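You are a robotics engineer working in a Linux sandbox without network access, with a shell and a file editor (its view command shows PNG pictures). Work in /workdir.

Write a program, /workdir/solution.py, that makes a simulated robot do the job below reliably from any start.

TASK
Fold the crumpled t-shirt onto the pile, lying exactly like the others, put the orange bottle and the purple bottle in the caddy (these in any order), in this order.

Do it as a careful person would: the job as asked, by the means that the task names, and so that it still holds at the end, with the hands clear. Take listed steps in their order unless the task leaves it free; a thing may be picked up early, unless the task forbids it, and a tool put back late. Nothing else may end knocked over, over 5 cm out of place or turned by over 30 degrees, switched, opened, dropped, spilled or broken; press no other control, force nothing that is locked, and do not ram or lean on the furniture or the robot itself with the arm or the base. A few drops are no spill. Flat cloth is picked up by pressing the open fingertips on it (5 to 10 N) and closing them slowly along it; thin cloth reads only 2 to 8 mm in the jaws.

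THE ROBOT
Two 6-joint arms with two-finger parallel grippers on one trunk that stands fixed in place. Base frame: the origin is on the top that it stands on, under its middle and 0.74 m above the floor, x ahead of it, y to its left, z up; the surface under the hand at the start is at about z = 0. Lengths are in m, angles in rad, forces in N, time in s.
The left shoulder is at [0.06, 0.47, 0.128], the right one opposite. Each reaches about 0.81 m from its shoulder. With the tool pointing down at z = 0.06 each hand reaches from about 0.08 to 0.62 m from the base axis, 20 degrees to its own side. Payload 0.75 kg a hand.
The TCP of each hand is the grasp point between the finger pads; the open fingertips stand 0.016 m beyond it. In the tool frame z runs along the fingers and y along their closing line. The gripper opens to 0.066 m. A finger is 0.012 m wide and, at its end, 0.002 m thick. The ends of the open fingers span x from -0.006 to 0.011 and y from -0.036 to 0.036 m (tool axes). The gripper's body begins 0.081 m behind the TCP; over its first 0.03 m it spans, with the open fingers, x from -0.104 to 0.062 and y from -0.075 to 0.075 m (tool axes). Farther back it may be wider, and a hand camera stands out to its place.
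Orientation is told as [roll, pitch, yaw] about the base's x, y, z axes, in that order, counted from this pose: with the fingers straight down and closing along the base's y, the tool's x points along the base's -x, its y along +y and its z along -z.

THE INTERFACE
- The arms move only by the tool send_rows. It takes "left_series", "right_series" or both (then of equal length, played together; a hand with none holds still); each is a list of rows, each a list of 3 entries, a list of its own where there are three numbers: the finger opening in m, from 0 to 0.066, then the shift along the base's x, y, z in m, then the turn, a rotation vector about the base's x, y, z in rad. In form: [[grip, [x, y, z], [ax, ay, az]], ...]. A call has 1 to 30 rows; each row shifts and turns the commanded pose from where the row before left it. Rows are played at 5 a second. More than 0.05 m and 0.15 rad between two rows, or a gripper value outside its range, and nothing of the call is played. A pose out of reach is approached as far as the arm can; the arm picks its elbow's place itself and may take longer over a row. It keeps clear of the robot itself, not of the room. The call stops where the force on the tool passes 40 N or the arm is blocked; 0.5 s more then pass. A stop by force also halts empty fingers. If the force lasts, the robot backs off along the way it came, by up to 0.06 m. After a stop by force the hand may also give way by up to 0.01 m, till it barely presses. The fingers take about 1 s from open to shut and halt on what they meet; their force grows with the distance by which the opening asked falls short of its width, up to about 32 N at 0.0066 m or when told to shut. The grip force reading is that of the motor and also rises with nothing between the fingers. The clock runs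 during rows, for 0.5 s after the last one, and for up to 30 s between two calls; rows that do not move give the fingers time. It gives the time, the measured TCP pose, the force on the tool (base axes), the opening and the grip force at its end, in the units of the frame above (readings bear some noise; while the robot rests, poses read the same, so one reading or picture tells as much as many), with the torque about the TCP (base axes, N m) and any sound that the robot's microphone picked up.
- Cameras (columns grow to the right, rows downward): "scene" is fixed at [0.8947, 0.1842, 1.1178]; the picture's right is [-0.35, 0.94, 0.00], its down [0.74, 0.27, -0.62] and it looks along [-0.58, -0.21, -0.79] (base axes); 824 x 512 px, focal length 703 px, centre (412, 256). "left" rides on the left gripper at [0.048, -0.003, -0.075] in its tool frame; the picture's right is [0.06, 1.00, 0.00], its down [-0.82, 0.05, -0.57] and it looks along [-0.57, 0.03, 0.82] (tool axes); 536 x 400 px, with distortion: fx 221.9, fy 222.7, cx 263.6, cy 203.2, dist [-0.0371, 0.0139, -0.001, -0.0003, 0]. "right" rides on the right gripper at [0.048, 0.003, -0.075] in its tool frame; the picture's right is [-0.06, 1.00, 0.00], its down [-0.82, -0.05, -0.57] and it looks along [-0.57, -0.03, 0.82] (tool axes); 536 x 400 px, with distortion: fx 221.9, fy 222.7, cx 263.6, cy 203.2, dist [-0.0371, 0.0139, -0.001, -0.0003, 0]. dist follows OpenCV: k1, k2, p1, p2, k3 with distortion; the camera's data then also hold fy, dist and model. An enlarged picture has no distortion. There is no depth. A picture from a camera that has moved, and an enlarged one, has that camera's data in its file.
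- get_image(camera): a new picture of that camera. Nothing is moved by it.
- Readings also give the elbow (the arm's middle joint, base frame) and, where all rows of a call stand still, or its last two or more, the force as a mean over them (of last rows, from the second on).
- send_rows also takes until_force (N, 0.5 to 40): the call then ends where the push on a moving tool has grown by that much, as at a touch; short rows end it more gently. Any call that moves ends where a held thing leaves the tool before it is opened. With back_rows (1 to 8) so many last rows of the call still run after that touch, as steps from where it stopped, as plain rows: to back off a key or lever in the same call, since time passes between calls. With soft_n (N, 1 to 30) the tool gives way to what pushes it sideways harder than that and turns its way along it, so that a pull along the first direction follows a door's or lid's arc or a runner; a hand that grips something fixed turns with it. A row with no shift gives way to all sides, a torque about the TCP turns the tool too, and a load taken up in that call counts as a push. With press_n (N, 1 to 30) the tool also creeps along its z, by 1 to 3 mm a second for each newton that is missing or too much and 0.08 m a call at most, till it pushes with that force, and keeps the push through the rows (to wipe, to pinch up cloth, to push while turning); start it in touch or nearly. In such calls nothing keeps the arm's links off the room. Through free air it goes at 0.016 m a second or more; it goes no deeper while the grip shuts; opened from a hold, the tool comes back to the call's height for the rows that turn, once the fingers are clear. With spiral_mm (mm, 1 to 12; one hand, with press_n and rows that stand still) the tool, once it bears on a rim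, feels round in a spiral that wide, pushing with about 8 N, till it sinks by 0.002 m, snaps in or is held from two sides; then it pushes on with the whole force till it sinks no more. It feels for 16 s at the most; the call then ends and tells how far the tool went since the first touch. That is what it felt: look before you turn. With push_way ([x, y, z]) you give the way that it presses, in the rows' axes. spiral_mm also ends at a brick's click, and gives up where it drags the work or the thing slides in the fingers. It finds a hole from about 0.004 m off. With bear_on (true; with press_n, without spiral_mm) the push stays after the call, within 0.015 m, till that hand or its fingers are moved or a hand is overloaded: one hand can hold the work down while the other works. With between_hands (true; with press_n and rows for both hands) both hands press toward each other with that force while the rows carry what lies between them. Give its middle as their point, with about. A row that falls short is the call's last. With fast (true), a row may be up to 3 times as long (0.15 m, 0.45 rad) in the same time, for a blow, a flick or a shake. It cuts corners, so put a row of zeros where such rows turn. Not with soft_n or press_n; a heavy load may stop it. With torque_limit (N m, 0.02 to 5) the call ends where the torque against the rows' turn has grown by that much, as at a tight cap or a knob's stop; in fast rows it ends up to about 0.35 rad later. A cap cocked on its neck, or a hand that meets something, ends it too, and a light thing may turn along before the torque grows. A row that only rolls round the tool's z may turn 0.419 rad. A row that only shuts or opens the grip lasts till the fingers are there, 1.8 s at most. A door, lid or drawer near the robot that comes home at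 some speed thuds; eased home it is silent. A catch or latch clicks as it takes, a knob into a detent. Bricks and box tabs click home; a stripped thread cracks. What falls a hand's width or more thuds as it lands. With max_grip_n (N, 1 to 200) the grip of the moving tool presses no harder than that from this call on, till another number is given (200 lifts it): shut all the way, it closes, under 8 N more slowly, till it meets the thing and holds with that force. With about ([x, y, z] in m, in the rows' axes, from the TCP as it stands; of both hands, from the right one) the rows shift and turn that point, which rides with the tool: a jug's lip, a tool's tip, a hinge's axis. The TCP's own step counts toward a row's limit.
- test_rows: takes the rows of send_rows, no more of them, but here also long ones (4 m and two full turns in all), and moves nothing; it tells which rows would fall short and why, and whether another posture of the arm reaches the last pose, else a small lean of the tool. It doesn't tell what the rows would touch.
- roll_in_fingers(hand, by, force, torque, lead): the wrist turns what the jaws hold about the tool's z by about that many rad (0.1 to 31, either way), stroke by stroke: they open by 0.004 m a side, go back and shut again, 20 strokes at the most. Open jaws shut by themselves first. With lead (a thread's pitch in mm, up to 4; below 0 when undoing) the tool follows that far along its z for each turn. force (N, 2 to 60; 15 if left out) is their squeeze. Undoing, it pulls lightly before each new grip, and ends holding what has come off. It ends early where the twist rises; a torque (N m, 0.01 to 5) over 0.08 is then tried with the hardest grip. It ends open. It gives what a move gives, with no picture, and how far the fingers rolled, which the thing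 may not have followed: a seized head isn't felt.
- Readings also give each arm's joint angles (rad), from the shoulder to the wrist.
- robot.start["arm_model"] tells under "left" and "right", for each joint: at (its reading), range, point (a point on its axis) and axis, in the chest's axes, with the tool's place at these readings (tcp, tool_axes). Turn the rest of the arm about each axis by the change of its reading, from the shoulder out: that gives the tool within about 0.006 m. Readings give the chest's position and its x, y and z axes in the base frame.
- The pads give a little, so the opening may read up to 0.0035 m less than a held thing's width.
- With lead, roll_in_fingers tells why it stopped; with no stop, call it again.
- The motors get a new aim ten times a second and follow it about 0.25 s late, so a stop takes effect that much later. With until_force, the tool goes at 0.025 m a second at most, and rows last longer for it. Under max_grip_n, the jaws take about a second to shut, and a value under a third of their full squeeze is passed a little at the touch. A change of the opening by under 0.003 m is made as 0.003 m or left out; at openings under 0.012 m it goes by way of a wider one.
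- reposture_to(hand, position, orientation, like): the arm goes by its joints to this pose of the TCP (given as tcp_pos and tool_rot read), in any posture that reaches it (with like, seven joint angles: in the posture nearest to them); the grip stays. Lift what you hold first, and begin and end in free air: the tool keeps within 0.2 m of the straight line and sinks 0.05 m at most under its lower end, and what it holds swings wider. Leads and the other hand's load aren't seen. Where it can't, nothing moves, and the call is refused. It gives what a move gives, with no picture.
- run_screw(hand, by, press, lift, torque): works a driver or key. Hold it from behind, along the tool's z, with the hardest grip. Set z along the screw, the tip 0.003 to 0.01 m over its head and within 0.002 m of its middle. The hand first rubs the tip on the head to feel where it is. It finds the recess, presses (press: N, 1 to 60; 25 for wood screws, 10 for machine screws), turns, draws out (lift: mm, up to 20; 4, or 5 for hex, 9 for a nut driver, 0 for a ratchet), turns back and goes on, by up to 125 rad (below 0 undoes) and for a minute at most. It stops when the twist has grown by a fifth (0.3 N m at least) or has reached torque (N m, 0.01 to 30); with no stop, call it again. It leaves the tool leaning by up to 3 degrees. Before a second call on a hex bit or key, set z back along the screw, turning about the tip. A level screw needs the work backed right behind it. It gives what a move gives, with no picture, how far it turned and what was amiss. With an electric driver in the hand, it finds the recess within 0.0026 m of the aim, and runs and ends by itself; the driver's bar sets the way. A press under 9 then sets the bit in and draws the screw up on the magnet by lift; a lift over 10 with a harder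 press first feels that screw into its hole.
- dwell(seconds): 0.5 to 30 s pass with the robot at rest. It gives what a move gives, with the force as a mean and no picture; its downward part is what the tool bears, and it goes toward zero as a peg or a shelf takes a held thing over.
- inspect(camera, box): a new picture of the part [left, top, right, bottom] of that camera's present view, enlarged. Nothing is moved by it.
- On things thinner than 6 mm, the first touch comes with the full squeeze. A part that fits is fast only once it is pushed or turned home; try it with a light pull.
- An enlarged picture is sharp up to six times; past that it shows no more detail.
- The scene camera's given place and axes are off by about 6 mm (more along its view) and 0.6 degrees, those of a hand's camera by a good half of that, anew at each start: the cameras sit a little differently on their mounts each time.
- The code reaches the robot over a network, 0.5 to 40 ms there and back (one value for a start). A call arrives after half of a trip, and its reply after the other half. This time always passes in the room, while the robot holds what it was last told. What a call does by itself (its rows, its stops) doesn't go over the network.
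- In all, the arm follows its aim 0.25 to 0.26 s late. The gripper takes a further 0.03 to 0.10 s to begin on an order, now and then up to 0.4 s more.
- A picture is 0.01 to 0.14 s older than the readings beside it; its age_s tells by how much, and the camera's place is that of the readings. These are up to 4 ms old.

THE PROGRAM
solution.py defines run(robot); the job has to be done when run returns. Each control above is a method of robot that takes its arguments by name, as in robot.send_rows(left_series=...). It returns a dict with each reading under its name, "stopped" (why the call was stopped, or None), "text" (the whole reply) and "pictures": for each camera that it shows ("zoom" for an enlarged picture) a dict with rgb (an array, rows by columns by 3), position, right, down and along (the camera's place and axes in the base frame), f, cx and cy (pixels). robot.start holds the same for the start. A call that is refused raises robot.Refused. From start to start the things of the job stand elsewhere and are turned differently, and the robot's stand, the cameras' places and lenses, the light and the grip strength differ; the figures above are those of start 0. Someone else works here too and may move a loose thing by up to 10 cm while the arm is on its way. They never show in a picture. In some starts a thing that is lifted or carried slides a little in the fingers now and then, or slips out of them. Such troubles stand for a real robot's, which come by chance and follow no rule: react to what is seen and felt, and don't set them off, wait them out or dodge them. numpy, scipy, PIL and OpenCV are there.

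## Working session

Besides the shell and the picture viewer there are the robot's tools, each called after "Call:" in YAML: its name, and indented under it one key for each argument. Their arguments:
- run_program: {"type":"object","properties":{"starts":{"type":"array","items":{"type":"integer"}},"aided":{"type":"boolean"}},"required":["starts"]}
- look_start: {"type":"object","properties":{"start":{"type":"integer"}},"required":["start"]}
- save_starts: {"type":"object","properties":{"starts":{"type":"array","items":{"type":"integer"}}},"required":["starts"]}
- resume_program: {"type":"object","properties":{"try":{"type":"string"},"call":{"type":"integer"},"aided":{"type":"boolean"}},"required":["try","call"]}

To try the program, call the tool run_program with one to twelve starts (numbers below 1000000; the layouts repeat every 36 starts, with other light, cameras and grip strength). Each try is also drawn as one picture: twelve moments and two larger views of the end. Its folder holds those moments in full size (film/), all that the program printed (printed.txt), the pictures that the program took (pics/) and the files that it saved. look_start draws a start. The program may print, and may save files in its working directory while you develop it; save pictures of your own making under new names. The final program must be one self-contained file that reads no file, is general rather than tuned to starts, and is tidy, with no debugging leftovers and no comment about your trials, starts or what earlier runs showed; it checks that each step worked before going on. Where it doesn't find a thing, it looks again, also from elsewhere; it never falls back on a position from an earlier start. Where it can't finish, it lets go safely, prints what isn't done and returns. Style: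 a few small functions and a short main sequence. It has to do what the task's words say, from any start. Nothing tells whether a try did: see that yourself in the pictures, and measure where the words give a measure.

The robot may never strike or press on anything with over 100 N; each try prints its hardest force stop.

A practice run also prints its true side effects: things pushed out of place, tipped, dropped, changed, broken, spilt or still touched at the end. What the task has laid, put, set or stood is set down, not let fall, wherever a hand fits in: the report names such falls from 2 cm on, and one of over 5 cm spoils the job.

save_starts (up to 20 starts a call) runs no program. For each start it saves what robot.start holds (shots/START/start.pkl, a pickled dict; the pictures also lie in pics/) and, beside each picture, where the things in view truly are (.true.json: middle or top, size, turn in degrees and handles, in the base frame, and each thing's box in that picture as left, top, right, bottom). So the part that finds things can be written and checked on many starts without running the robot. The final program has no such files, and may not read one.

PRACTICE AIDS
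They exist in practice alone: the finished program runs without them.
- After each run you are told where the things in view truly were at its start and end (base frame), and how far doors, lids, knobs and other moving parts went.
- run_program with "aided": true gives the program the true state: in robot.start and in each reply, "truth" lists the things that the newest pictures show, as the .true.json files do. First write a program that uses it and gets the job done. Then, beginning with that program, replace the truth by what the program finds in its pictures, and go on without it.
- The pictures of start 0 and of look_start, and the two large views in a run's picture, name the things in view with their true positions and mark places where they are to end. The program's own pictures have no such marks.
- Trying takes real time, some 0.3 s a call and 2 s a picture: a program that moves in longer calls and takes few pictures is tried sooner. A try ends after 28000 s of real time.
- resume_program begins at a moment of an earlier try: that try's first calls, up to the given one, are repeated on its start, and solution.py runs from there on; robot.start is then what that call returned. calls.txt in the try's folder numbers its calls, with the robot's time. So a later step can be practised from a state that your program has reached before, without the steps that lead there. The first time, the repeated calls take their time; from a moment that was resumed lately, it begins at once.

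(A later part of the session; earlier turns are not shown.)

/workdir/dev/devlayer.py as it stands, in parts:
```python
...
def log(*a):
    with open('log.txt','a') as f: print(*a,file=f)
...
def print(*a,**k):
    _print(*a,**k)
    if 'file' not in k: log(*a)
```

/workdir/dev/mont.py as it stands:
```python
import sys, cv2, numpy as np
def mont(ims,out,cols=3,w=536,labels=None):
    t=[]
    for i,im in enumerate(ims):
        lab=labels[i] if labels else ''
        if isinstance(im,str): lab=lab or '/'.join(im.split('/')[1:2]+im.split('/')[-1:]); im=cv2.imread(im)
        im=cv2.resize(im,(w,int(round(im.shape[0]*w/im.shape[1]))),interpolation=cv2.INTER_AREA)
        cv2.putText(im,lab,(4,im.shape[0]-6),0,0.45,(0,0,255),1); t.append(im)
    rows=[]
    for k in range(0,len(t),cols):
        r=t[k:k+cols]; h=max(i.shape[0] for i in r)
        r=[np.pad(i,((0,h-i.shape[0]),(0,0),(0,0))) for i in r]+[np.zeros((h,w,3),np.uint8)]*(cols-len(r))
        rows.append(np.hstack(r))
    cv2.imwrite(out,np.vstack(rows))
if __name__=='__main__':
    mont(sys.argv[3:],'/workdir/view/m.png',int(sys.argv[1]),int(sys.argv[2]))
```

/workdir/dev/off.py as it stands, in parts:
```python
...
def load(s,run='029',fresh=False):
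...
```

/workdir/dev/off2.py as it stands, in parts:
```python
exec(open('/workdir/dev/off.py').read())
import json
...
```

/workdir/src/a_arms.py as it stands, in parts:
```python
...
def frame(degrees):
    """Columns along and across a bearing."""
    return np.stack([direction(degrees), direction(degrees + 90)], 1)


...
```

View /workdir/view/m.png

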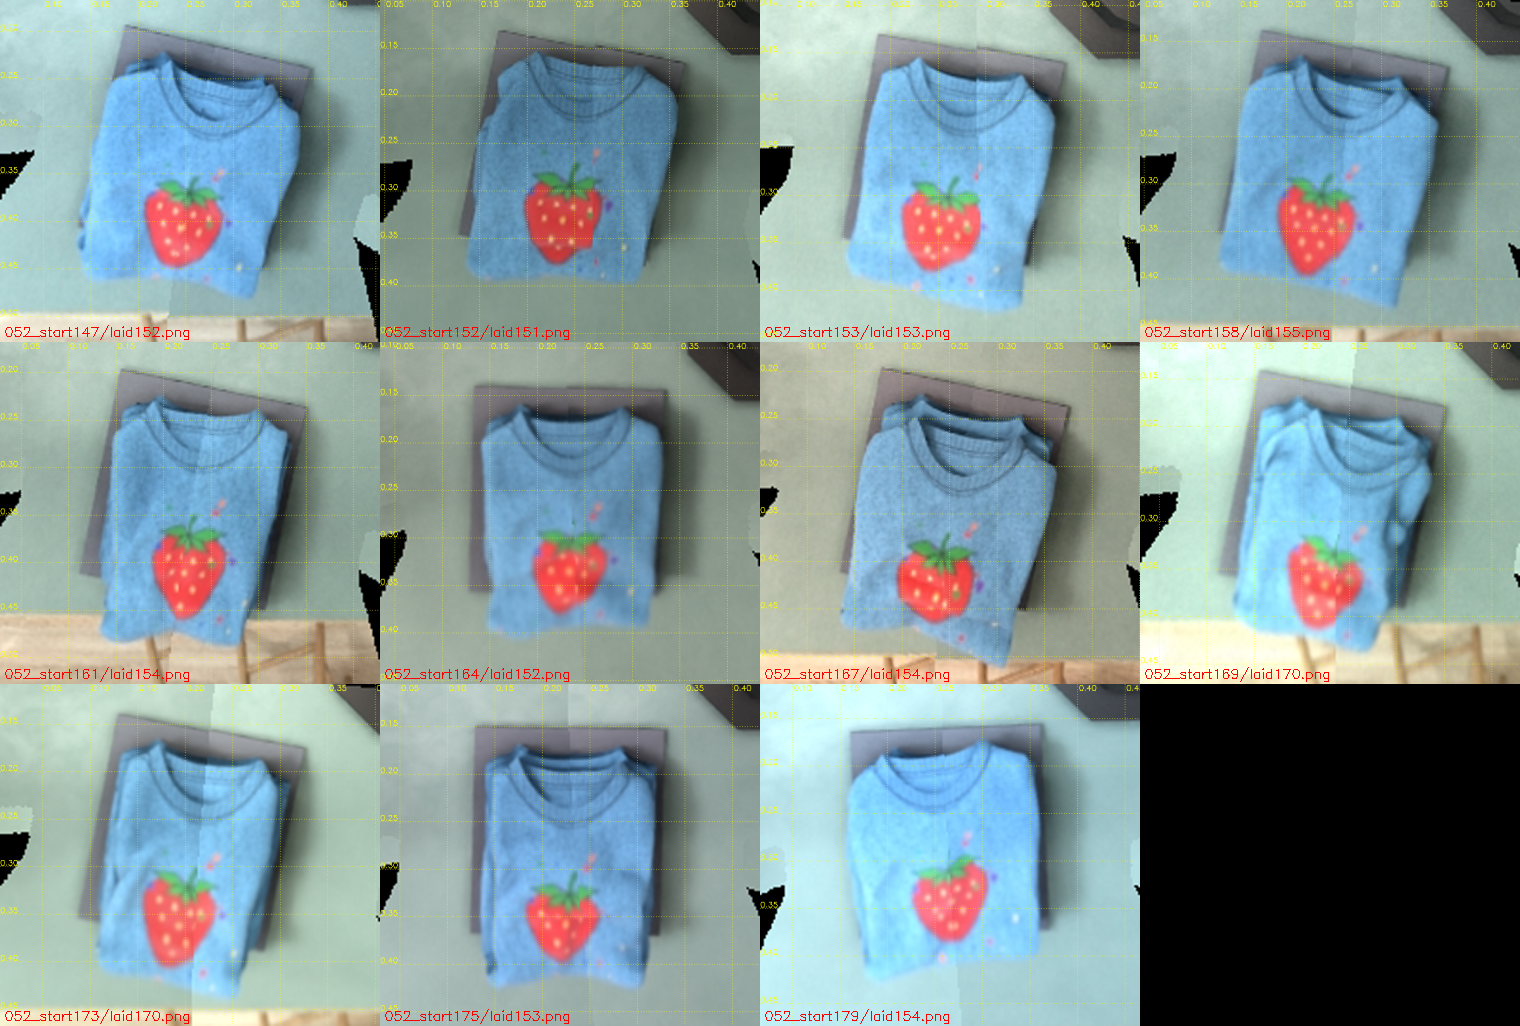

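```bash
cd /workdir; grep -v 'look\.\|look:' runs/052_start177/log.txt | cut -c1-230 | sed -n 20,175p; ls runs/052_start177/*.png
```

```text
[52] fold_shirt.spread_by_cuffs:909 t=70.4 w=667 | l [432 335  11] F[-4  2  1] g0.0053 | r [434 -90   9] F[-4 -5 -1] g0.002 
[53] fold_shirt.spread_by_cuffs:911 t=71.5 w=690 | l [435 336  11] F[-3  1  0] g0.0363 | r [435 -90   9] F[-5 -6  0] g0.036 
   truth [[0.137, 0.014, 0.002], [0.187, 0.318, 0.002], [0.424, 0.351, 0.004], [0.413, -0.088, 0.007]] neck [0.324, 0.123, 0.006] top 0.033 corners [[0.447, 0.35, 0.003], [0.187, 0.318, 0.002], [0.137, 0.014, 0.002], [0.434, -0.10
flat? {'left': array([0.188, 0.318]), 'right': array([0.14 , 0.022])} [0.449 0.111] 0.322 0.3
[61] hang_by_hem.pinch:854 t=79.9 w=756 | l [200 312  21] F[0 0 1] g0.0402 | r [154  24  19] F[1 1 2] g0.0391 
[62] hang_by_hem.pinch:855 t=81.1 w=773 | l [202 312   4] F[0 0 2] g0.0402 | r [152  28   2] F[-1 -1  2] g0.0391 
[63] hang_by_hem.pinch:856 t=83.2 w=829 | l [204 310   1] F[-1 -2  8] g0.0028 | r [152  32  -6] F[-1  0 11] g0.0031 
[64] lay_face_down.hang_by_hem:942 t=87.4 w=951 | l [463 214 425] F[ 3 -2  2] g0.0027 | r [464 -52 413] F[ 0  1 -2] g0.0031 
[65] lay_face_down.hang_by_hem:944 t=94.0 w=1126 | l [167 221  37] F[ 2 -6  0] g0.0027 | r [166 -67  38] F[ 2  7 -1] g0.0029 
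[66] lay_face_down.hang_by_hem:944 t=94.9 w=1154 | l [112 222  30] F[ 1 -6 -1] g0.0027 | r [111 -67  33] F[1 7 0] g0.0029 
[67] lay_face_down.hang_by_hem:947 t=96.2 w=1185 | l [109 216  11] F[-1  0  2] g0.0398 | r [109 -64  14] F[ 0 -3  1] g0.04 
   truth [[0.088, -0.088, 0.002], [0.083, 0.224, 0.011], [0.412, 0.324, 0.013], [0.414, -0.141, 0.002]] neck [0.506, 0.09, 0.002] top 0.023 corners [[0.416, -0.146, 0.008], [0.406, 0.333, 0.009], [0.083, 0.224, 0.011], [0.088, -0.
flat? {'left': array([0.082, 0.222]), 'right': array([ 0.092, -0.082])} [0.524 0.097] 0.459 0.304
fold right right [0.524 0.097] 4.170437007792177 0.125 0.2162274158730319
fold right left [0.524 0.097] 4.170437007792177 0.372 0.142769045890405
[75] fold_in.pinch:854 t=106.1 w=1221 | l [164 -72  16] F[ 0 -1  2] g0.0357 | r [ 415 -128   20] F[0 0 2] g0.0364 
[76] fold_in.pinch:855 t=107.0 w=1239 | l [164 -74   7] F[ 1 -3 12] g0.0363 | r [ 415 -126    3] F[0 1 1] g0.0364 
[77] fold_in.pinch:856 t=113.2 w=1427 | l [164 -73   7] F[-1  1  9] g0.0029 | r [ 415 -122   -4] F[1 3 9] g0.0064 
[78] fold_in.carry_over:881 t=117.1 w=1545 | l [156  17  10] F[ 2 -5 -1] g0.0029 | r [400  69  19] F[-4 -7  0] g0.0032 
[79] fold_in.unroll:873 t=118.2 w=1572 | l [157  16  19] F[ 2 -6 -1] g0.016 | r [399  80  29] F[-4 -9  0] g0.0162 
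[80] fold_in.unroll:874 t=120.2 w=1612 | l [153  64  37] F[ 1 -7 -1] g0.0602 | r [397 129  45] F[-3 -5  0] g0.0598 
[81] fold_in.unroll:875 t=121.3 w=1630 | l [154  74 131] F[ 1 -1 -2] g0.0602 | r [397 142 117] F[ 1  1 -3] g0.0598 
   truth [[0.086, 0.035, 0.018], [0.078, 0.209, 0.011], [0.403, 0.321, 0.013], [0.395, 0.108, 0.02]] neck [0.502, 0.086, 0.002] top 0.026 corners [[0.495, 0.003, 0.015], [0.396, 0.329, 0.009], [0.078, 0.209, 0.011], [0.088, -0.03,
fold right right [0.517 0.089] 3.1648972112869966 0.125 0.07262250206998157
fold right left [0.517 0.089] 3.1648972112869966 0.372 0.0820134395578887
fold right right [0.517 0.089] 3.1648972112869966 0.125 0.07262250206998157
fold right right [0.517 0.089] 3.1648972112869966 0.372 0.0820134395578887
[89] fold_shirt.slide_right:1005 t=130.7 w=1657 | l [171   8  28] F[ 0 -1  2] g0.0204 | r [411  22  28] F[-1  0  1] g0.0203 
[90] fold_shirt.slide_right:1006 t=132.5 w=1699 | l [170   5   8] F[ 0 -3 11] g0.019 | r [410  25  -1] F[-2 -4  0] g0.0203 
[91] fold_shirt.slide_right:1007 t=134.7 w=1757 | l [173 -48   9] F[0 8 6] g0.0195 | r [409 -43  -4] F[4 7 5] g0.0202 
   truth [[0.09, -0.018, 0.019], [0.09, 0.163, 0.011], [0.422, 0.252, 0.012], [0.397, 0.036, 0.02]] neck [0.502, 0.008, 0.002] top 0.026 corners [[0.491, -0.074, 0.014], [0.415, 0.26, 0.009], [0.09, 0.163, 0.011], [0.087, -0.079, 
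fold left left [0.517 0.009] -0.4696265503375447 0.125 0.2380489747258151
fold left right [0.517 0.009] -0.4696265503375447 0.372 0.14901934856141621
[99] fold_in.pinch:854 t=144.8 w=1814 | l [394 247  20] F[ 0 -1  2] g0.0354 | r [147 160  17] F[0 0 2] g0.0354 
[100] fold_in.pinch:855 t=145.9 w=1826 | l [394 248   4] F[-1  0  2] g0.0354 | r [146 161   1] F[0 2 2] g0.0354 
[101] fold_in.pinch:856 t=148.5 w=1884 | l [396 244   1] F[ 3 -2  8] g0.0018 | r [147 165  -8] F[ 0  4 11] g0.0 
[102] pinch.rise:186 t=149.5 w=1909 | r [146 158  14] F[ 1 11  0] g0.0 
[103] fold_in.pinch:854 t=151.0 w=1943 | r [149 164  36] F[0 2 1] g0.036 
[104] fold_in.pinch:855 t=152.6 w=1976 | r [147 161   3] F[0 1 2] g0.036 
[105] fold_in.pinch:856 t=154.3 w=2015 | r [146 161  -8] F[0 3 4] g0.0 
[106] pinch.rise:186 t=155.4 w=2036 | r [144 156  18] F[ 0  2 -2] g0.0 
[107] fold_in.pinch:854 t=156.9 w=2066 | r [147 166  41] F[0 2 1] g0.0357 
[108] fold_in.pinch:855 t=158.5 w=2097 | r [149 160   4] F[0 1 2] g0.0357 
[109] fold_in.pinch:856 t=160.8 w=2144 | r [150 164  -8] F[ 0  3 12] g0.0 
[110] pinch.rise:186 t=161.9 w=2165 | r [148 155   7] F[ 0  1 -3] g0.0 
Looking again: the cloth can't be pinched up
[111] __exit__.trying:210 t=163.4 w=2193 | l [395 245   1] F[ 2 -1  8] g0.0018 | r [148 156   8] F[ 0  2 -2] g0.0 
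[112] trying.let_go:197 t=164.2 w=2208 | l [394 246   2] F[-2  2  6] g0.0018 
[113] trying.let_go:200 t=166.6 w=2242 | l [394 247   2] F[-1  2  2] g0.0657 | r [148 156  10] F[-1  3 -2] g0.0659 
[114] let_go.rise:186 t=167.9 w=2257 | l [394 250 154] F[ 1  0 -2] g0.0657 | r [149 162 169] F[ 0  1 -3] g0.0659 
   truth [[0.076, 0.025, 0.019], [0.094, 0.204, 0.01], [0.41, 0.255, 0.014], [0.394, 0.052, 0.02]] neck [0.496, 0.016, 0.002] top 0.026 corners [[0.448, 0.209, 0.01], [0.094, 0.204, 0.01], [0.068, -0.036, 0.004], [0.479, -0.065, 0
fold left left [0.512 0.018] 0.7467041271107121 0.125 0.22559593271033848
fold left right [0.512 0.018] 0.7467041271107121 0.372 0.18596228469816103
[121] fold_in.pinch:854 t=176.6 w=2279 | l [382 241  20] F[-1  0  1] g0.0358 | r [136 197  12] F[-1 -2  1] g0.0356 
[122] fold_in.pinch:855 t=177.7 w=2286 | l [385 242   4] F[ 0 -1  1] g0.0358 | r [136 200   0] F[1 7 4] g0.0353 
[123] fold_in.pinch:856 t=179.8 w=2313 | l [387 238   1] F[ 2 -2  8] g0.0024 | r [137 200  -5] F[ 0 -2  2] g0.0 
[124] pinch.rise:186 t=180.7 w=2321 | r [136 198  21] F[ 1  8 -2] g0.0 
[125] fold_in.pinch:854 t=182.2 w=2335 | r [140 202  38] F[0 1 2] g0.0356 
[126] fold_in.pinch:855 t=183.8 w=2347 | r [137 197   1] F[-1 -7  1] g0.0356 
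[127] fold_in.pinch:856 t=186.9 w=2375 | r [137 203  -8] F[ 0  2 10] g0.0 
[128] pinch.rise:186 t=188.0 w=2386 | r [137 193   5] F[ 1  2 -3] g0.0 
[129] fold_in.pinch:854 t=189.5 w=2398 | r [136 205  44] F[0 0 2] g0.0356 
[130] fold_in.pinch:855 t=191.3 w=2412 | r [140 198   1] F[1 0 1] g0.0356 
[131] fold_in.pinch:856 t=193.0 w=2430 | r [141 199  -7] F[1 1 3] g0.0 
[132] pinch.rise:186 t=194.1 w=2440 | r [140 193  12] F[ 0  1 -3] g0.0 
Looking again: the cloth can't be pinched up
[133] __exit__.trying:210 t=195.6 w=2451 | l [387 239   1] F[ 0 -2  6] g0.0024 | r [140 193  14] F[ 1  0 -3] g0.0 
[134] trying.let_go:197 t=196.3 w=2457 | l [386 240   1] F[-1  0  8] g0.0022 
[135] trying.let_go:200 t=198.7 w=2474 | l [386 240   2] F[0 0 3] g0.0658 | r [139 193  16] F[ 1  0 -2] g0.0659 
[136] let_go.rise:186 t=200.2 w=2482 | l [385 244 154] F[ 0 -1 -2] g0.0659 | r [140 200 169] F[ 0 11  1] g0.0659 
   truth [[0.068, 0.057, 0.019], [0.097, 0.234, 0.009], [0.406, 0.256, 0.011], [0.386, 0.062, 0.02]] neck [0.486, 0.018, 0.002] top 0.026 corners [[0.448, 0.213, 0.008], [0.097, 0.234, 0.009], [0.054, -0.004, 0.004], [0.462, -0.06
fold left left [0.501 0.019] 0.9060621682027151 0.125 0.21888475265166446
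[143] fold_in.rest:191 t=207.2 w=2497 | r [ 284 -297  252] F[2 4 2] g0.0659 
[144] fold_in.pinch:854 t=211.0 w=2501 | l [371 233  18] F[0 1 2] g0.0365 
[145] fold_in.pinch:855 t=211.9 w=2505 | l [374 237   4] F[ 1 -1  2] g0.0365 
[146] fold_in.pinch:856 t=213.8 w=2525 | l [373 233   2] F[ 0 -1  8] g0.0022 
[147] fold_in.carry_over:881 t=217.8 w=2568 | l [376  31  23] F[-3  3  0] g0.0022 
[148] fold_in.unroll:873 t=218.9 w=2576 | l [375  24  25] F[-4  4  0] g0.0162 
[149] fold_in.unroll:874 t=221.0 w=2592 | l [377 -27  46] F[-4  5 -1] g0.0603 
[150] fold_in.unroll:875 t=222.2 w=2600 | l [379 -39 140] F[-4  7 -1] g0.0603 
   truth [[0.069, 0.058, 0.019], [0.091, 0.159, 0.007], [0.385, 0.003, 0.037], [0.384, 0.062, 0.017]] neck [0.486, 0.019, 0.002] top 0.037 corners [[0.492, 0.107, 0.007], [0.084, 0.171, 0.014], [0.055, -0.003, 0.004], [0.463, -0.0
fold left left [0.498 0.024] 1.6145271431236257 0.372 0.14776206498990757
[157] fold_in.rest:191 t=229.2 w=2615 | r [ 282 -295  251] F[2 2 2] g0.0659 
[158] fold_in.pinch:854 t=232.9 w=2629 | l [123 162  20] F[-1  0  2] g0.035 
[159] fold_in.pinch:855 t=234.0 w=2659 | l [123 159   7] F[ 0  1 11] g0.0346 
[160] fold_in.pinch:856 t=235.8 w=2699 | l [123 160   7] F[0 1 8] g0.0035 
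[161] fold_in.carry_over:881 t=238.1 w=2723 | l [126  71  18] F[0 5 2] g0.0034 
[162] fold_in.unroll:873 t=239.2 w=2734 | l [125  62  21] F[0 6 0] g0.0164 
[163] fold_in.unroll:874 t=241.2 w=2751 | l [126  14  35] F[0 4 0] g0.0599 
[164] fold_in.unroll:875 t=242.3 w=2759 | l [126   3 120] F[ 0 -2 -2] g0.0599 
   truth [[0.068, 0.051, 0.018], [0.094, 0.038, 0.012], [0.377, 0.006, 0.036], [0.382, 0.065, 0.016]] neck [0.482, 0.019, 0.002] top 0.036 corners [[0.492, 0.106, 0.007], [0.071, 0.104, 0.011], [0.054, -0.007, 0.002], [0.456, -0.0
[172] halve.pinch:854 t=250.4 w=2773 | l [112 112  26] F[0 0 2] g0.0402 | r [112 -17  24] F[0 1 2] g0.04 
[173] halve.pinch:855 t=251.5 w=2778 | l [109 111   8] F[0 0 3] g0.0402 | r [109 -16   7] F[1 1 2] g0.04 
[174] halve.pinch:856 t=253.6 w=2794 | l [109 113   6] F[-1  1  0] g0.0 | r [108 -16  -3] F[-1 -2  7] g0.0 
[175] pinch.rise:186 t=254.6 w=2798 | l [111 116  37] F[ 1  0 -4] g0.0 | r [108 -22  32] F[ 1  0 -3] g0.0 
[176] halve.pinch:854 t=256.1 w=2800 | l [109 107  31] F[1 0 1] g0.0403 | r [111 -10  34] F[1 1 2] g0.0402 
[177] halve.pinch:855 t=257.4 w=2806 | l [109 111   9] F[-1  7 17] g0.0407 | r [108 -15   8] F[0 1 2] g0.0402 
[178] halve.pinch:856 t=259.8 w=2825 | l [109 111   6] F[-2 15 27] g0.0 | r [111 -15  -3] F[-1 -6 13] g0.0 
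[179] pinch.rise:186 t=260.9 w=2833 | l [110 118  31] F[ 1 -1 -3] g0.0 | r [109 -21  28] F[ 1  1 -3] g0.0 
[180] halve.pinch:854 t=262.5 w=2835 | l [111 107  30] F[0 0 2] g0.04 | r [110 -10  34] F[0 1 2] g0.04 
[181] halve.pinch:855 t=263.9 w=2841 | l [110 112   8] F[0 1 4] g0.0398 | r [112 -16   7] F[0 1 1] g0.04 
[182] halve.pinch:856 t=265.8 w=2854 | l [110 113   6] F[-1  6  9] g0.0 | r [104 -17  -3] F[-3 -5  8] g0.0 
[183] pinch.rise:186 t=267.1 w=2860 | l [109 117  36] F[ 0 -1 -3] g0.0 | r [110 -22  31] F[ 0  1 -3] g0.0 
Looking again: the cloth can't be pinched up
[184] __exit__.trying:210 t=268.6 w=2861 | l [109 117  37] F[ 0  0 -4] g0.0 | r [110 -22  32] F[ 0  1 -2] g0.0 
[185] trying.let_go:200 t=270.1 w=2863 | l [109 117  38] F[ 0 -1 -2] g0.0659 | r [111 -21  33] F[-1  1 -3] g0.0659 
[186] let_go.rise:186 t=271.5 w=2864 | l [110 114 167] F[ 0 -1 -2] g0.0659 | r [110 -18 168] F[ 0  0 -2] g0.0659 
   truth [[0.068, 0.053, 0.017], [0.094, 0.039, 0.012], [0.377, 0.006, 0.036], [0.382, 0.065, 0.016]] neck [0.482, 0.019, 0.002] top 0.036 corners [[0.492, 0.106, 0.007], [0.075, 0.109, 0.006], [0.054, -0.006, 0.002], [0.456, -0.0
[193] halve.pinch:854 t=277.9 w=2874 | l [110 115  24] F[ 0 -1  1] g0.0405 | r [112 -15  24] F[0 1 2] g0.0405 
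[194] halve.pinch:855 t=279.0 w=2880 | l [110 114   7] F[ 0 -1  3] g0.0405 | r [108 -13   9] F[0 1 2] g0.0405 
[195] halve.pinch:856 t=281.1 w=2894 | l [109 118   6] F[0 2 0] g0.0 | r [110 -13  -3] F[-2 -9 17] g0.0 
[196] pinch.rise:186 t=282.0 w=2898 | l [110 120  38] F[ 1  0 -3] g0.0 | r [108 -20  27] F[ 1  1 -3] g0.0 
[197] halve.pinch:854 t=283.8 w=2899 | l [109 109  31] F[ 0 -2  2] g0.04 | r [111  -8  34] F[1 1 2] g0.0402 
[198] halve.pinch:855 t=285.1 w=2904 | l [110 115   9] F[-1  3 12] g0.04 | r [109 -11   7] F[0 1 2] g0.0402 
[199] halve.pinch:856 t=287.4 w=2916 | l [111 116   6] F[-2 18 30] g0.0 | r [113 -11  -3] F[-1 -9 16] g0.0 
[200] pinch.rise:186 t=288.6 w=2920 | l [112 122  32] F[ 0  0 -3] g0.0 | r [111 -19  27] F[ 0  0 -2] g0.0 
[201] halve.pinch:854 t=290.1 w=2922 | l [110 109  29] F[ 0 -1  2] g0.0396 | r [111  -6  35] F[0 0 2] g0.0405 
[202] halve.pinch:855 t=291.4 w=2926 | l [110 114   8] F[-2  4 10] g0.0395 | r [111 -13   7] F[0 0 2] g0.0405 
[203] halve.pinch:856 t=293.7 w=2938 | l [111 115   6] F[-1 14 24] g0.0013 | r [105 -12  -3] F[-3 -8 17] g0.0 
[204] pinch.rise:186 t=294.9 w=2943 | r [110 -19  28] F[ 0  0 -3] g0.0 
Looking again: the cloth can't be pinched up
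[205] __exit__.trying:210 t=296.4 w=2949 | l [111 115   6] F[-1 14 23] g0.0013 | r [110 -19  29] F[ 0  1 -3] g0.0 
[206] trying.let_go:197 t=297.5 w=2954 | l [110 115   6] F[ 1 -1  0] g0.0013 {'stopped': "stopped in row 3 (left hand): the force on the tool changed by as much as was asked; the commanded pose now lies on the row's line, as far a
[207] trying.let_go:200 t=299.0 w=2960 | l [109 113   9] F[1 0 3] g0.0659 | r [110 -19  29] F[1 0 1] g0.0659 
[208] let_go.rise:186 t=300.4 w=2963 | l [110 115 160] F[ 0  0 -1] g0.0659 | r [109 -18 161] F[ 0  0 -2] g0.0659 
   truth [[0.068, 0.056, 0.016], [0.095, 0.042, 0.011], [0.377, 0.006, 0.036], [0.382, 0.065, 0.016]] neck [0.482, 0.019, 0.002] top 0.036 corners [[0.492, 0.107, 0.007], [0.076, 0.112, 0.002], [0.053, -0.002, 0.002], [0.456, -0.0
[215] halve.pinch:854 t=306.8 w=2971 | l [111 120  25] F[ 1 -1  2] g0.04 | r [110 -10  25] F[1 2 2] g0.0405 
[216] halve.pinch:855 t=308.2 w=2975 | l [107 119   7] F[-1  0  1] g0.04 | r [110  -9   7] F[-1  2  2] g0.0405 
[217] halve.pinch:856 t=310.5 w=2984 | l [108 120   6] F[-1 11 19] g0.0 | r [111  -9  -3] F[-1 -8 15] g0.0 
[218] pinch.rise:186 t=311.6 w=2986 | l [109 124  34] F[ 1  0 -4] g0.0 | r [109 -14  28] F[ 1  0 -3] g0.0 
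[219] halve.pinch:854 t=313.1 w=2988 | l [109 115  29] F[ 0 -2  2] g0.0396 | r [113  -5  33] F[0 1 2] g0.0396 
[220] halve.pinch:855 t=314.4 w=2990 | l [110 118   9] F[ 0  5 12] g0.0398 | r [108  -8   8] F[0 0 2] g0.0396 
[221] halve.pinch:856 t=316.7 w=3000 | l [109 119   6] F[-1 12 22] g0.0 | r [111  -8  -3] F[-1 -7 14] g0.0 
[222] pinch.rise:186 t=318.0 w=3005 | l [109 124  34] F[ 1  0 -3] g0.0 | r [110 -15  28] F[ 0  0 -3] g0.0 
[223] halve.pinch:854 t=319.5 w=3006 | l [112 114  29] F[ 0 -1  2] g0.0402 | r [110  -2  34] F[0 0 2] g0.0403 
[224] halve.pinch:855 t=320.8 w=3011 | l [109 118   8] F[0 1 8] g0.04 | r [111  -9   8] F[0 0 2] g0.0403 
[225] halve.pinch:856 t=323.2 w=3022 | l [111 117   6] F[-1  8 18] g0.002 | r [104  -8  -3] F[-2 -5 10] g0.0 
[226] pinch.rise:186 t=324.3 w=3026 | r [109 -14  29] F[ 1  0 -4] g0.0 
Looking again: the cloth can't be pinched up
[227] __exit__.trying:210 t=325.8 w=3031 | l [111 117   6] F[ 0  7 18] g0.002 | r [109 -14  29] F[ 0  0 -3] g0.0 
[228] trying.let_go:197 t=326.9 w=3036 | l [110 117   6] F[-1  4 10] g0.002 
[229] trying.let_go:200 t=329.3 w=3045 | l [111 117   6] F[0 0 0] g0.0659 | r [109 -14  31] F[-1 -1 -3] g0.0659 
[230] let_go.rise:186 t=330.6 w=3050 | l [111 120 155] F[ 1 -2 -1] g0.0659 | r [110 -11 166] F[ 0  0 -3] g0.0659 
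   truth [[0.068, 0.059, 0.015], [0.095, 0.045, 0.01], [0.377, 0.006, 0.036], [0.382, 0.065, 0.016]] neck [0.482, 0.019, 0.002] top 0.036 corners [[0.492, 0.107, 0.007], [0.087, 0.124, 0.006], [0.052, 0.002, 0.002], [0.456, -0.061
Not done: folding the shirt onto the pile: the shirt does not stay folded in half
[237] run.do:1139 t=335.8 w=3057 | l [360 182 291] F[-3  2 -2] g0.0659 | r [ 360 -137  288] F[-4 -4 -3] g0.0659 
[238] do.let_go:200 t=336.6 w=3058 | l [360 182 291] F[-3  2 -2] g0.0659 | r [ 360 -137  288] F[-3 -4 -3] g0.0659 
[239] do.rest:191 t=338.9 w=3059 | l [283 417 253] F[ 3 -1  1] g0.0659 
bottle purple [ 0.38  -0.254] [ 0.383 -0.249]
[248] carry_bottle.grip_bottle:721 t=351.1 w=3074 | r [ 384 -251  120] F[-3 -4 -1] g0.0659 
[249] carry_bottle.grip_bottle:722 t=352.5 w=3075 | r [ 388 -246   42] F[1 0 2] g0.0659 
[250] carry_bottle.grip_bottle:723 t=353.8 w=3076 | r [ 383 -249   35] F[1 1 8] g0.0365 
[251] stow_bottle.carry_bottle:752 t=358.8 w=3081 | r [ 248 -147   94] F[-1 -2 -2] g0.0365 
[252] stow_bottle.carry_bottle:754 t=359.7 w=3083 | r [ 249 -143   97] F[ 0  0 -3] g0.0365 
below 0 1376
[254] stow_bottle.set_bottle_down:730 t=360.9 w=3085 | r [ 251 -140   60] F[1 0 1] g0.0365 
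runs/052_start177/film.png
runs/052_start177/top046.png
runs/052_start177/top060.png
runs/052_start177/top074.png
runs/052_start177/top088.png
runs/052_start177/top098.png
runs/052_start177/top120.png
runs/052_start177/top142.png
runs/052_start177/top156.png
runs/052_start177/top171.png
runs/052_start177/top192.png
runs/052_start177/top214.png
runs/052_start177/top236.png
```

```bash
cd /workdir; python3 dev/mont.py 4 380 runs/052_start177/top{074,098,120,142,156,171,192,236}.png; cp view/m.png view/m1.png; ls runs/052_start16[19]/top* runs/052_start173/top* runs/052_start175/top*
```

```text
runs/052_start161/top046.png
runs/052_start161/top060.png
runs/052_start161/top074.png
runs/052_start161/top088.png
runs/052_start161/top098.png
runs/052_start161/top112.png
runs/052_start161/top126.png
runs/052_start169/top062.png
runs/052_start169/top076.png
runs/052_start169/top090.png
runs/052_start169/top104.png
runs/052_start169/top114.png
runs/052_start169/top128.png
runs/052_start169/top142.png
runs/052_start173/top062.png
runs/052_start173/top076.png
runs/052_start173/top090.png
runs/052_start173/top104.png
runs/052_start173/top114.png
runs/052_start173/top128.png
runs/052_start173/top142.png
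runs/052_start175/top045.png
runs/052_start175/top059.png
runs/052_start175/top073.png
runs/052_start175/top087.png
runs/052_start175/top097.png
runs/052_start175/top111.png
runs/052_start175/top125.png
```

View /workdir/view/m1.png

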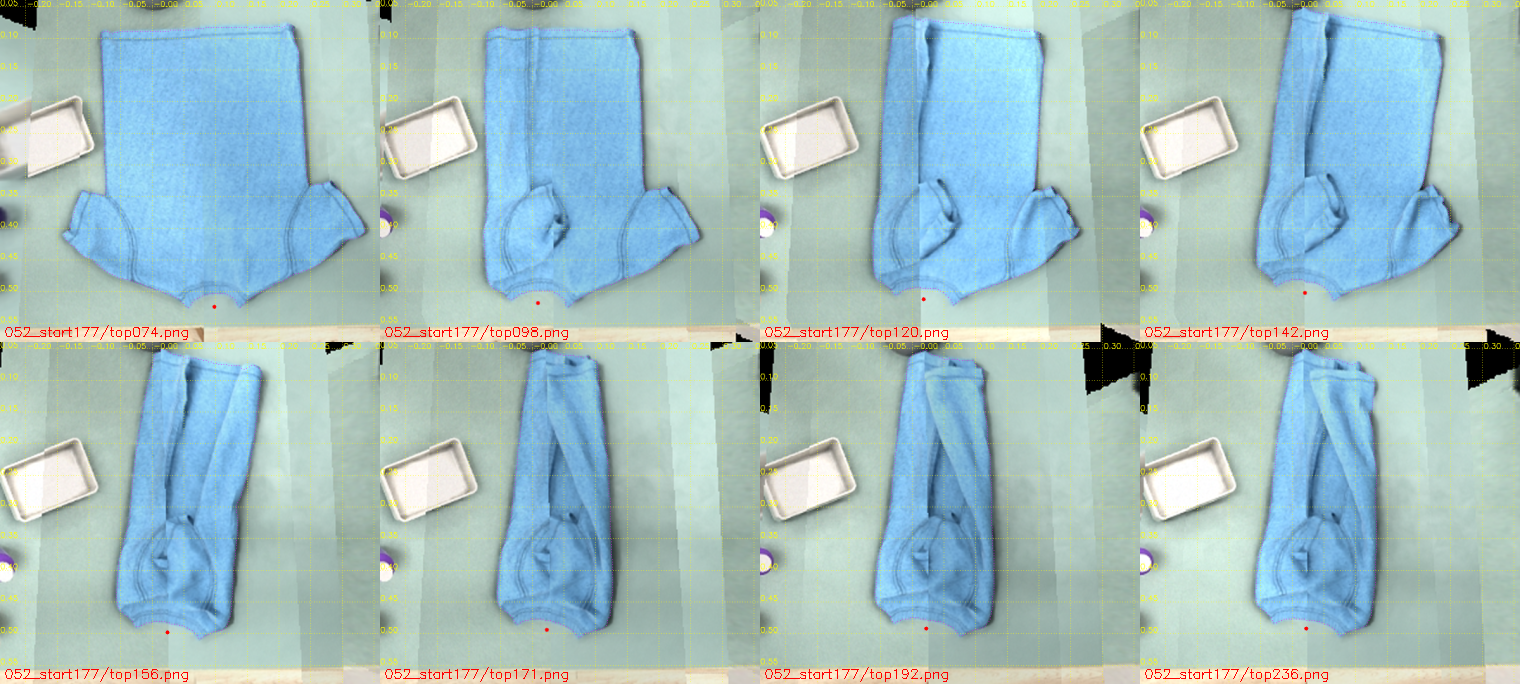

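```bash
cd /workdir; R=runs/052_start; python3 dev/mont.py 4 380 ${R}161/top{074,098,112,126}.png ${R}169/top{090,114,128,142}.png ${R}173/top{090,114,128,142}.png; for s in 161 169 173 175 147; do echo $s; grep '^fold\|^flat\|truth' ${R}$s/log.txt | tail -n 16 | sed 's/corners.*//' | cut -c1-170 | grep -v '^fold'; done
```

```text
161
   truth [[0.087, -0.02, 0.018], [0.086, 0.16, 0.005], [0.436, 0.217, 0.009], [0.408, 0.061, 0.017]] neck [0.503, 0.037, 0.002] top 0.031 
   truth [[0.085, -0.045, 0.018], [0.09, 0.133, 0.005], [0.439, 0.183, 0.009], [0.406, 0.018, 0.017]] neck [0.501, -0.008, 0.002] top 0.03 
   truth [[0.077, -0.026, 0.019], [0.093, -0.007, 0.02], [0.4, 0.036, 0.037], [0.4, 0.032, 0.007]] neck [0.496, 0.003, 0.002] top 0.058 
   truth [[0.431, -0.038, 0.051], [0.487, 0.004, 0.05], [0.442, 0.025, 0.022], [0.422, 0.031, 0.008]] neck [0.518, 0.005, 0.004] top 0.062 
169
   truth [[0.086, -0.018, 0.014], [0.082, 0.167, 0.009], [0.444, 0.199, 0.004], [0.431, -0.048, 0.037]] neck [0.486, 0.032, -0.026] top 0.056 
   truth [[0.088, -0.046, 0.013], [0.087, 0.138, 0.009], [0.449, 0.172, 0.004], [0.428, -0.091, 0.033]] neck [0.485, -0.011, -0.025] top 0.041 
   truth [[0.083, -0.028, 0.013], [0.094, 0.01, 0.028], [0.416, 0.064, 0.018], [0.427, -0.078, 0.034]] neck [0.485, 0.002, -0.024] top 0.047 
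   truth [[0.491, -0.036, -0.048], [0.487, 0.009, -0.037], [0.44, 0.065, 0.012], [0.463, -0.07, 0.015]] neck [0.478, 0.01, -0.049] top 0.038 
173
   truth [[0.088, 0.002, 0.027], [0.088, 0.171, 0.003], [0.448, 0.18, 0.008], [0.445, 0.017, 0.022]] neck [0.504, 0.022, 0.002] top 0.041 
   truth [[0.089, -0.039, 0.025], [0.087, 0.128, 0.003], [0.448, 0.13, 0.008], [0.442, -0.034, 0.022]] neck [0.5, -0.03, 0.002] top 0.04 
   truth [[0.086, -0.028, 0.025], [0.08, 0.005, 0.013], [0.407, 0.047, 0.024], [0.444, -0.021, 0.022]] neck [0.502, -0.016, 0.002] top 0.061 
   truth [[0.513, -0.018, 0.005], [0.507, 0.007, 0.005], [0.432, 0.039, 0.021], [0.458, -0.011, 0.011]] neck [0.511, 0.001, 0.002] top 0.045 
175
   truth [[0.091, 0.029, 0.011], [0.09, 0.215, 0.003], [0.411, 0.298, 0.005], [0.43, 0.032, 0.017]] neck [0.511, 0.068, 0.002] top 0.041 
   truth [[0.092, -0.022, 0.011], [0.094, 0.164, 0.003], [0.419, 0.239, 0.004], [0.425, -0.032, 0.016]] neck [0.506, 0.001, 0.002] top 0.038 
   truth [[0.082, -0.001, 0.011], [0.091, 0.067, 0.023], [0.403, -0.029, 0.026], [0.422, -0.021, 0.016]] neck [0.503, 0.011, 0.002] top 0.043 
   truth [[0.454, -0.009, 0.041], [0.49, 0.057, 0.05], [0.425, -0.029, 0.017], [0.44, -0.02, 0.012]] neck [0.522, 0.008, 0.002] top 0.05 
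147
   truth [[0.086, 0.0, 0.015], [0.072, 0.164, 0.012], [0.397, 0.265, 0.006], [0.41, 0.043, 0.018]] neck [0.497, 0.031, 0.002] top 0.029 
   truth [[0.087, -0.038, 0.016], [0.066, 0.129, 0.012], [0.39, 0.238, 0.006], [0.408, 0.015, 0.016]] neck [0.491, 0.003, 0.002] top 0.026 
   truth [[0.081, -0.031, 0.016], [0.079, 0.014, 0.027], [0.394, -0.033, 0.022], [0.409, 0.029, 0.009]] neck [0.488, 0.014, 0.002] top 0.03 
   truth [[0.494, -0.018, 0.007], [0.427, 0.014, 0.044], [0.417, -0.031, 0.014], [0.423, 0.032, 0.005]] neck [0.499, 0.02, 0.002] top 0.045 
```

View /workdir/view/m.png

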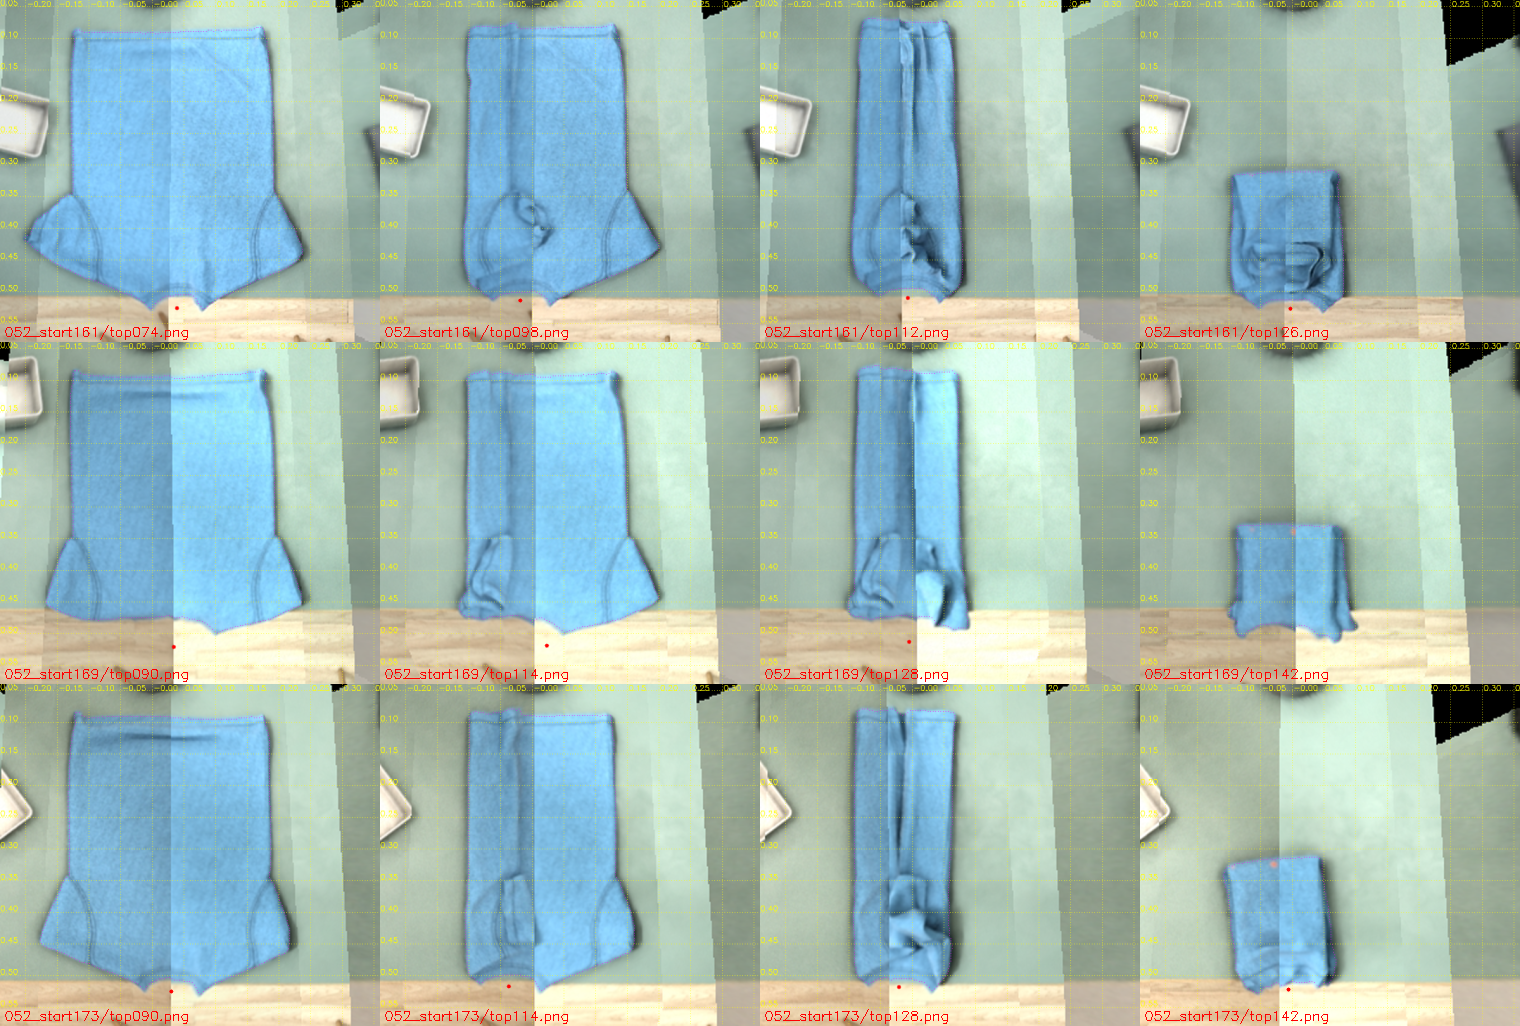

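```bash
cd /workdir; cat dev/off.py | head -30; cat > /tmp/w.py <<'E'
import glob,re,numpy as np,os
exec(open('/workdir/dev/off.py').read())
num=lambda s:np.array(re.findall(r'-?\d+\.?\d*(?:e-?\d+)?',s),float)
rows=[]
for d in sorted(glob.glob('runs/051_start*')+glob.glob('runs/052_start*')):
    L=open(d+'/log.txt').read().split('\n')
    E=sorted(glob.glob(d+'/edge*.npy'))
    if len(E)!=7: print(d,len(E)); continue
    e=[np.load(x) for x in E]
    F=[l for l in L if l.startswith('fold ')]
    fr=[num(l) for l in F if l.startswith('fold right')]; fl=[num(l) for l in F if l.startswith('fold left')]
    def prof(edge,c,ang,levels=(0.08,0.14,0.2,0.28,0.36)):
        loc=(edge-c)@frame(ang); out=[]
        for lv in levels:
            y=loc[abs(-loc[:,0]-lv)<0.008,1]; out.append((y.min(),y.max()) if len(y) else (np.nan,np.nan))
        return np.array(out)*1000
    a=prof(e[3],fr[2][:2],fr[2][2]); b=prof(e[5],fl[2][:2],fl[2][2])
    co=[num(re.sub(r'^.*?\|','',l)) for l in L if 'fold_in.unroll' in l]
    print(d[5:].replace('_start',' '),'R out',int(fr[0][4]*1e3),int(fr[1][4]*1e3),'->',(-a[:,0]).astype(int),'L out',int(fl[0][4]*1e3),int(fl[1][4]*1e3),'W',(b[:,1]-b[:,0]).astype(int),'r',(-b[:,0]).astype(int),'l',b[:,1].astype(int))
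E
python3 /tmp/w.py
```

```text
import glob,sys,os,pickle,time
exec(''.join(open(f).read() for f in sorted(glob.glob('/workdir/src/*.py')))+open('/workdir/dev/devlayer.py').read())
sys.path.insert(0,'/workdir/dev'); from mont import mont
STARTS=[0,2,3,6,7,9,10,19,21,25,29,31]
class A: pass
def load(s,run='029',fresh=False):
    cams,truths=pickle.load(open(f'/workdir/runs/{run}_start{s}/views.pkl','rb')); a=A(); f=f'/tmp/cal{run}_{s}.pkl'
    if os.path.exists(f) and not fresh: a.errors,a.lens=pickle.load(open(f,'rb'))
    else:
        free={h:clear_of_fingers([c for c in cams if c['hand']==h]) for h in SIDE}
        t=time.time(); a.errors=calibrate(cams,free); print(s,'cal time',round(time.time()-t,1))
        a.lens={h:dict(free=free[h]) for h in SIDE}
        for h in SIDE: a.lens[h]['tint']=table_tint(a,[c for c in cams if c['hand']==h])
        pickle.dump((a.errors,a.lens),open(f,'wb'))
    T={}
    for t in truths:
        for x in t: T.setdefault(x['name'],x)
    return a,cams,T
051 108 R out 176 146 -> [81 80 85 92 92] L out 238 150 W [174 170 170 172 170] r [79 76 76 77 75] l [94 93 93 94 94]
051 112 R out 192 148 -> [ 93  91  92  96 101] L out 236 151 W [186 186 184 186 186] r [92 91 88 90 93] l [93 94 95 95 92]
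051 115 R out 178 143 -> [80 80 82 87 89] L out 234 144 W [180 176 174 176 170] r [82 79 78 80 79] l [97 96 95 96 90]
051 120 R out 226 143 -> [96 92 92 94 92] L out 199 148 W [184 184 184 188 188] r [94 92 88 86 82] l [ 90  91  95 101 105]
runs/051_start122 6
051 129 R out 186 149 -> [81 82 83 79 79] L out 236 157 W [172 171 167 159 144] r [76 74 70 61 53] l [96 96 96 98 90]
051 131 R out 231 148 -> [101  95  94  96  97] L out 234 143 W [192 190 188 184 172] r [97 92 87 84 82] l [ 95  98 100 100  90]
051 133 R out 204 154 -> [96 95 95 92 98] L out 192 143 W [203 195 191 185 176] r [108  97  90  80  71] l [ 95  98 100 105 104]
051 137 R out 227 152 -> [89 86 86 86 83] L out 186 147 W [176 171 173 172 165] r [88 83 79 73 67] l [88 87 93 98 97]
051 139 R out 183 151 -> [82 81 86 93 98] L out 235 152 W [172 172 172 178 182] r [77 77 75 81 82] l [94 94 96 97 99]
051 141 R out 183 150 -> [83 83 85 89 93] L out 235 151 W [174 170 166 162 158] r [79 77 73 72 69] l [95 93 93 90 88]
051 143 R out 185 145 -> [94 91 94 96 99] L out 237 152 W [184 182 184 182 182] r [93 89 89 88 89] l [91 93 95 94 93]
052 147 R out 223 147 -> [102  97  96  93  86] L out 234 148 W [197 195 189 181 167] r [103 100  93  87  78] l [93 94 96 94 88]
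052 152 R out 199 152 -> [ 93  91  95  97 101] L out 238 151 W [190 188 184 182 182] r [91 90 88 88 91] l [98 97 96 93 90]
052 153 R out 205 152 -> [89 89 94 96 97] L out 238 145 W [186 188 188 188 186] r [83 85 85 87 82] l [102 102 102 101 103]
052 158 R out 224 147 -> [106 102 102 104 106] L out 230 146 W [198 194 192 192 188] r [105 102  98  96  95] l [93 92 94 95 93]
052 161 R out 227 148 -> [90 88 90 92 95] L out 189 154 W [174 168 162 154 148] r [86 83 77 73 66] l [87 85 84 81 81]
052 164 R out 205 161 -> [95 92 94 95 95] L out 239 150 W [187 181 177 172 156] r [88 81 76 71 67] l [ 98  99 100 101  89]
052 167 R out 225 149 -> [100  98  98  96  95] L out 237 152 W [195 189 187 181 170] r [102  96  92  87  82] l [92 92 94 93 88]
052 169 R out 173 146 -> [101  91  93  95  95] L out 170 144 W [186 168 164 162 160] r [101  87  84  81  75] l [84 81 79 81 84]
052 173 R out 182 151 -> [72 73 75 76 77] L out 177 146 W [152 150 152 154 156] r [70 70 69 69 68] l [81 79 82 84 87]
052 175 R out 183 151 -> [77 80 85 90 98] L out 235 143 W [170 172 174 178 180] r [75 76 76 77 79] l [ 94  95  98 100 100]
runs/052_start177 12
052 179 R out 197 142 -> [92 92 93 96 98] L out 236 147 W [188 188 188 186 180] r [89 91 90 88 87] l [98 97 97 97 92]
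```

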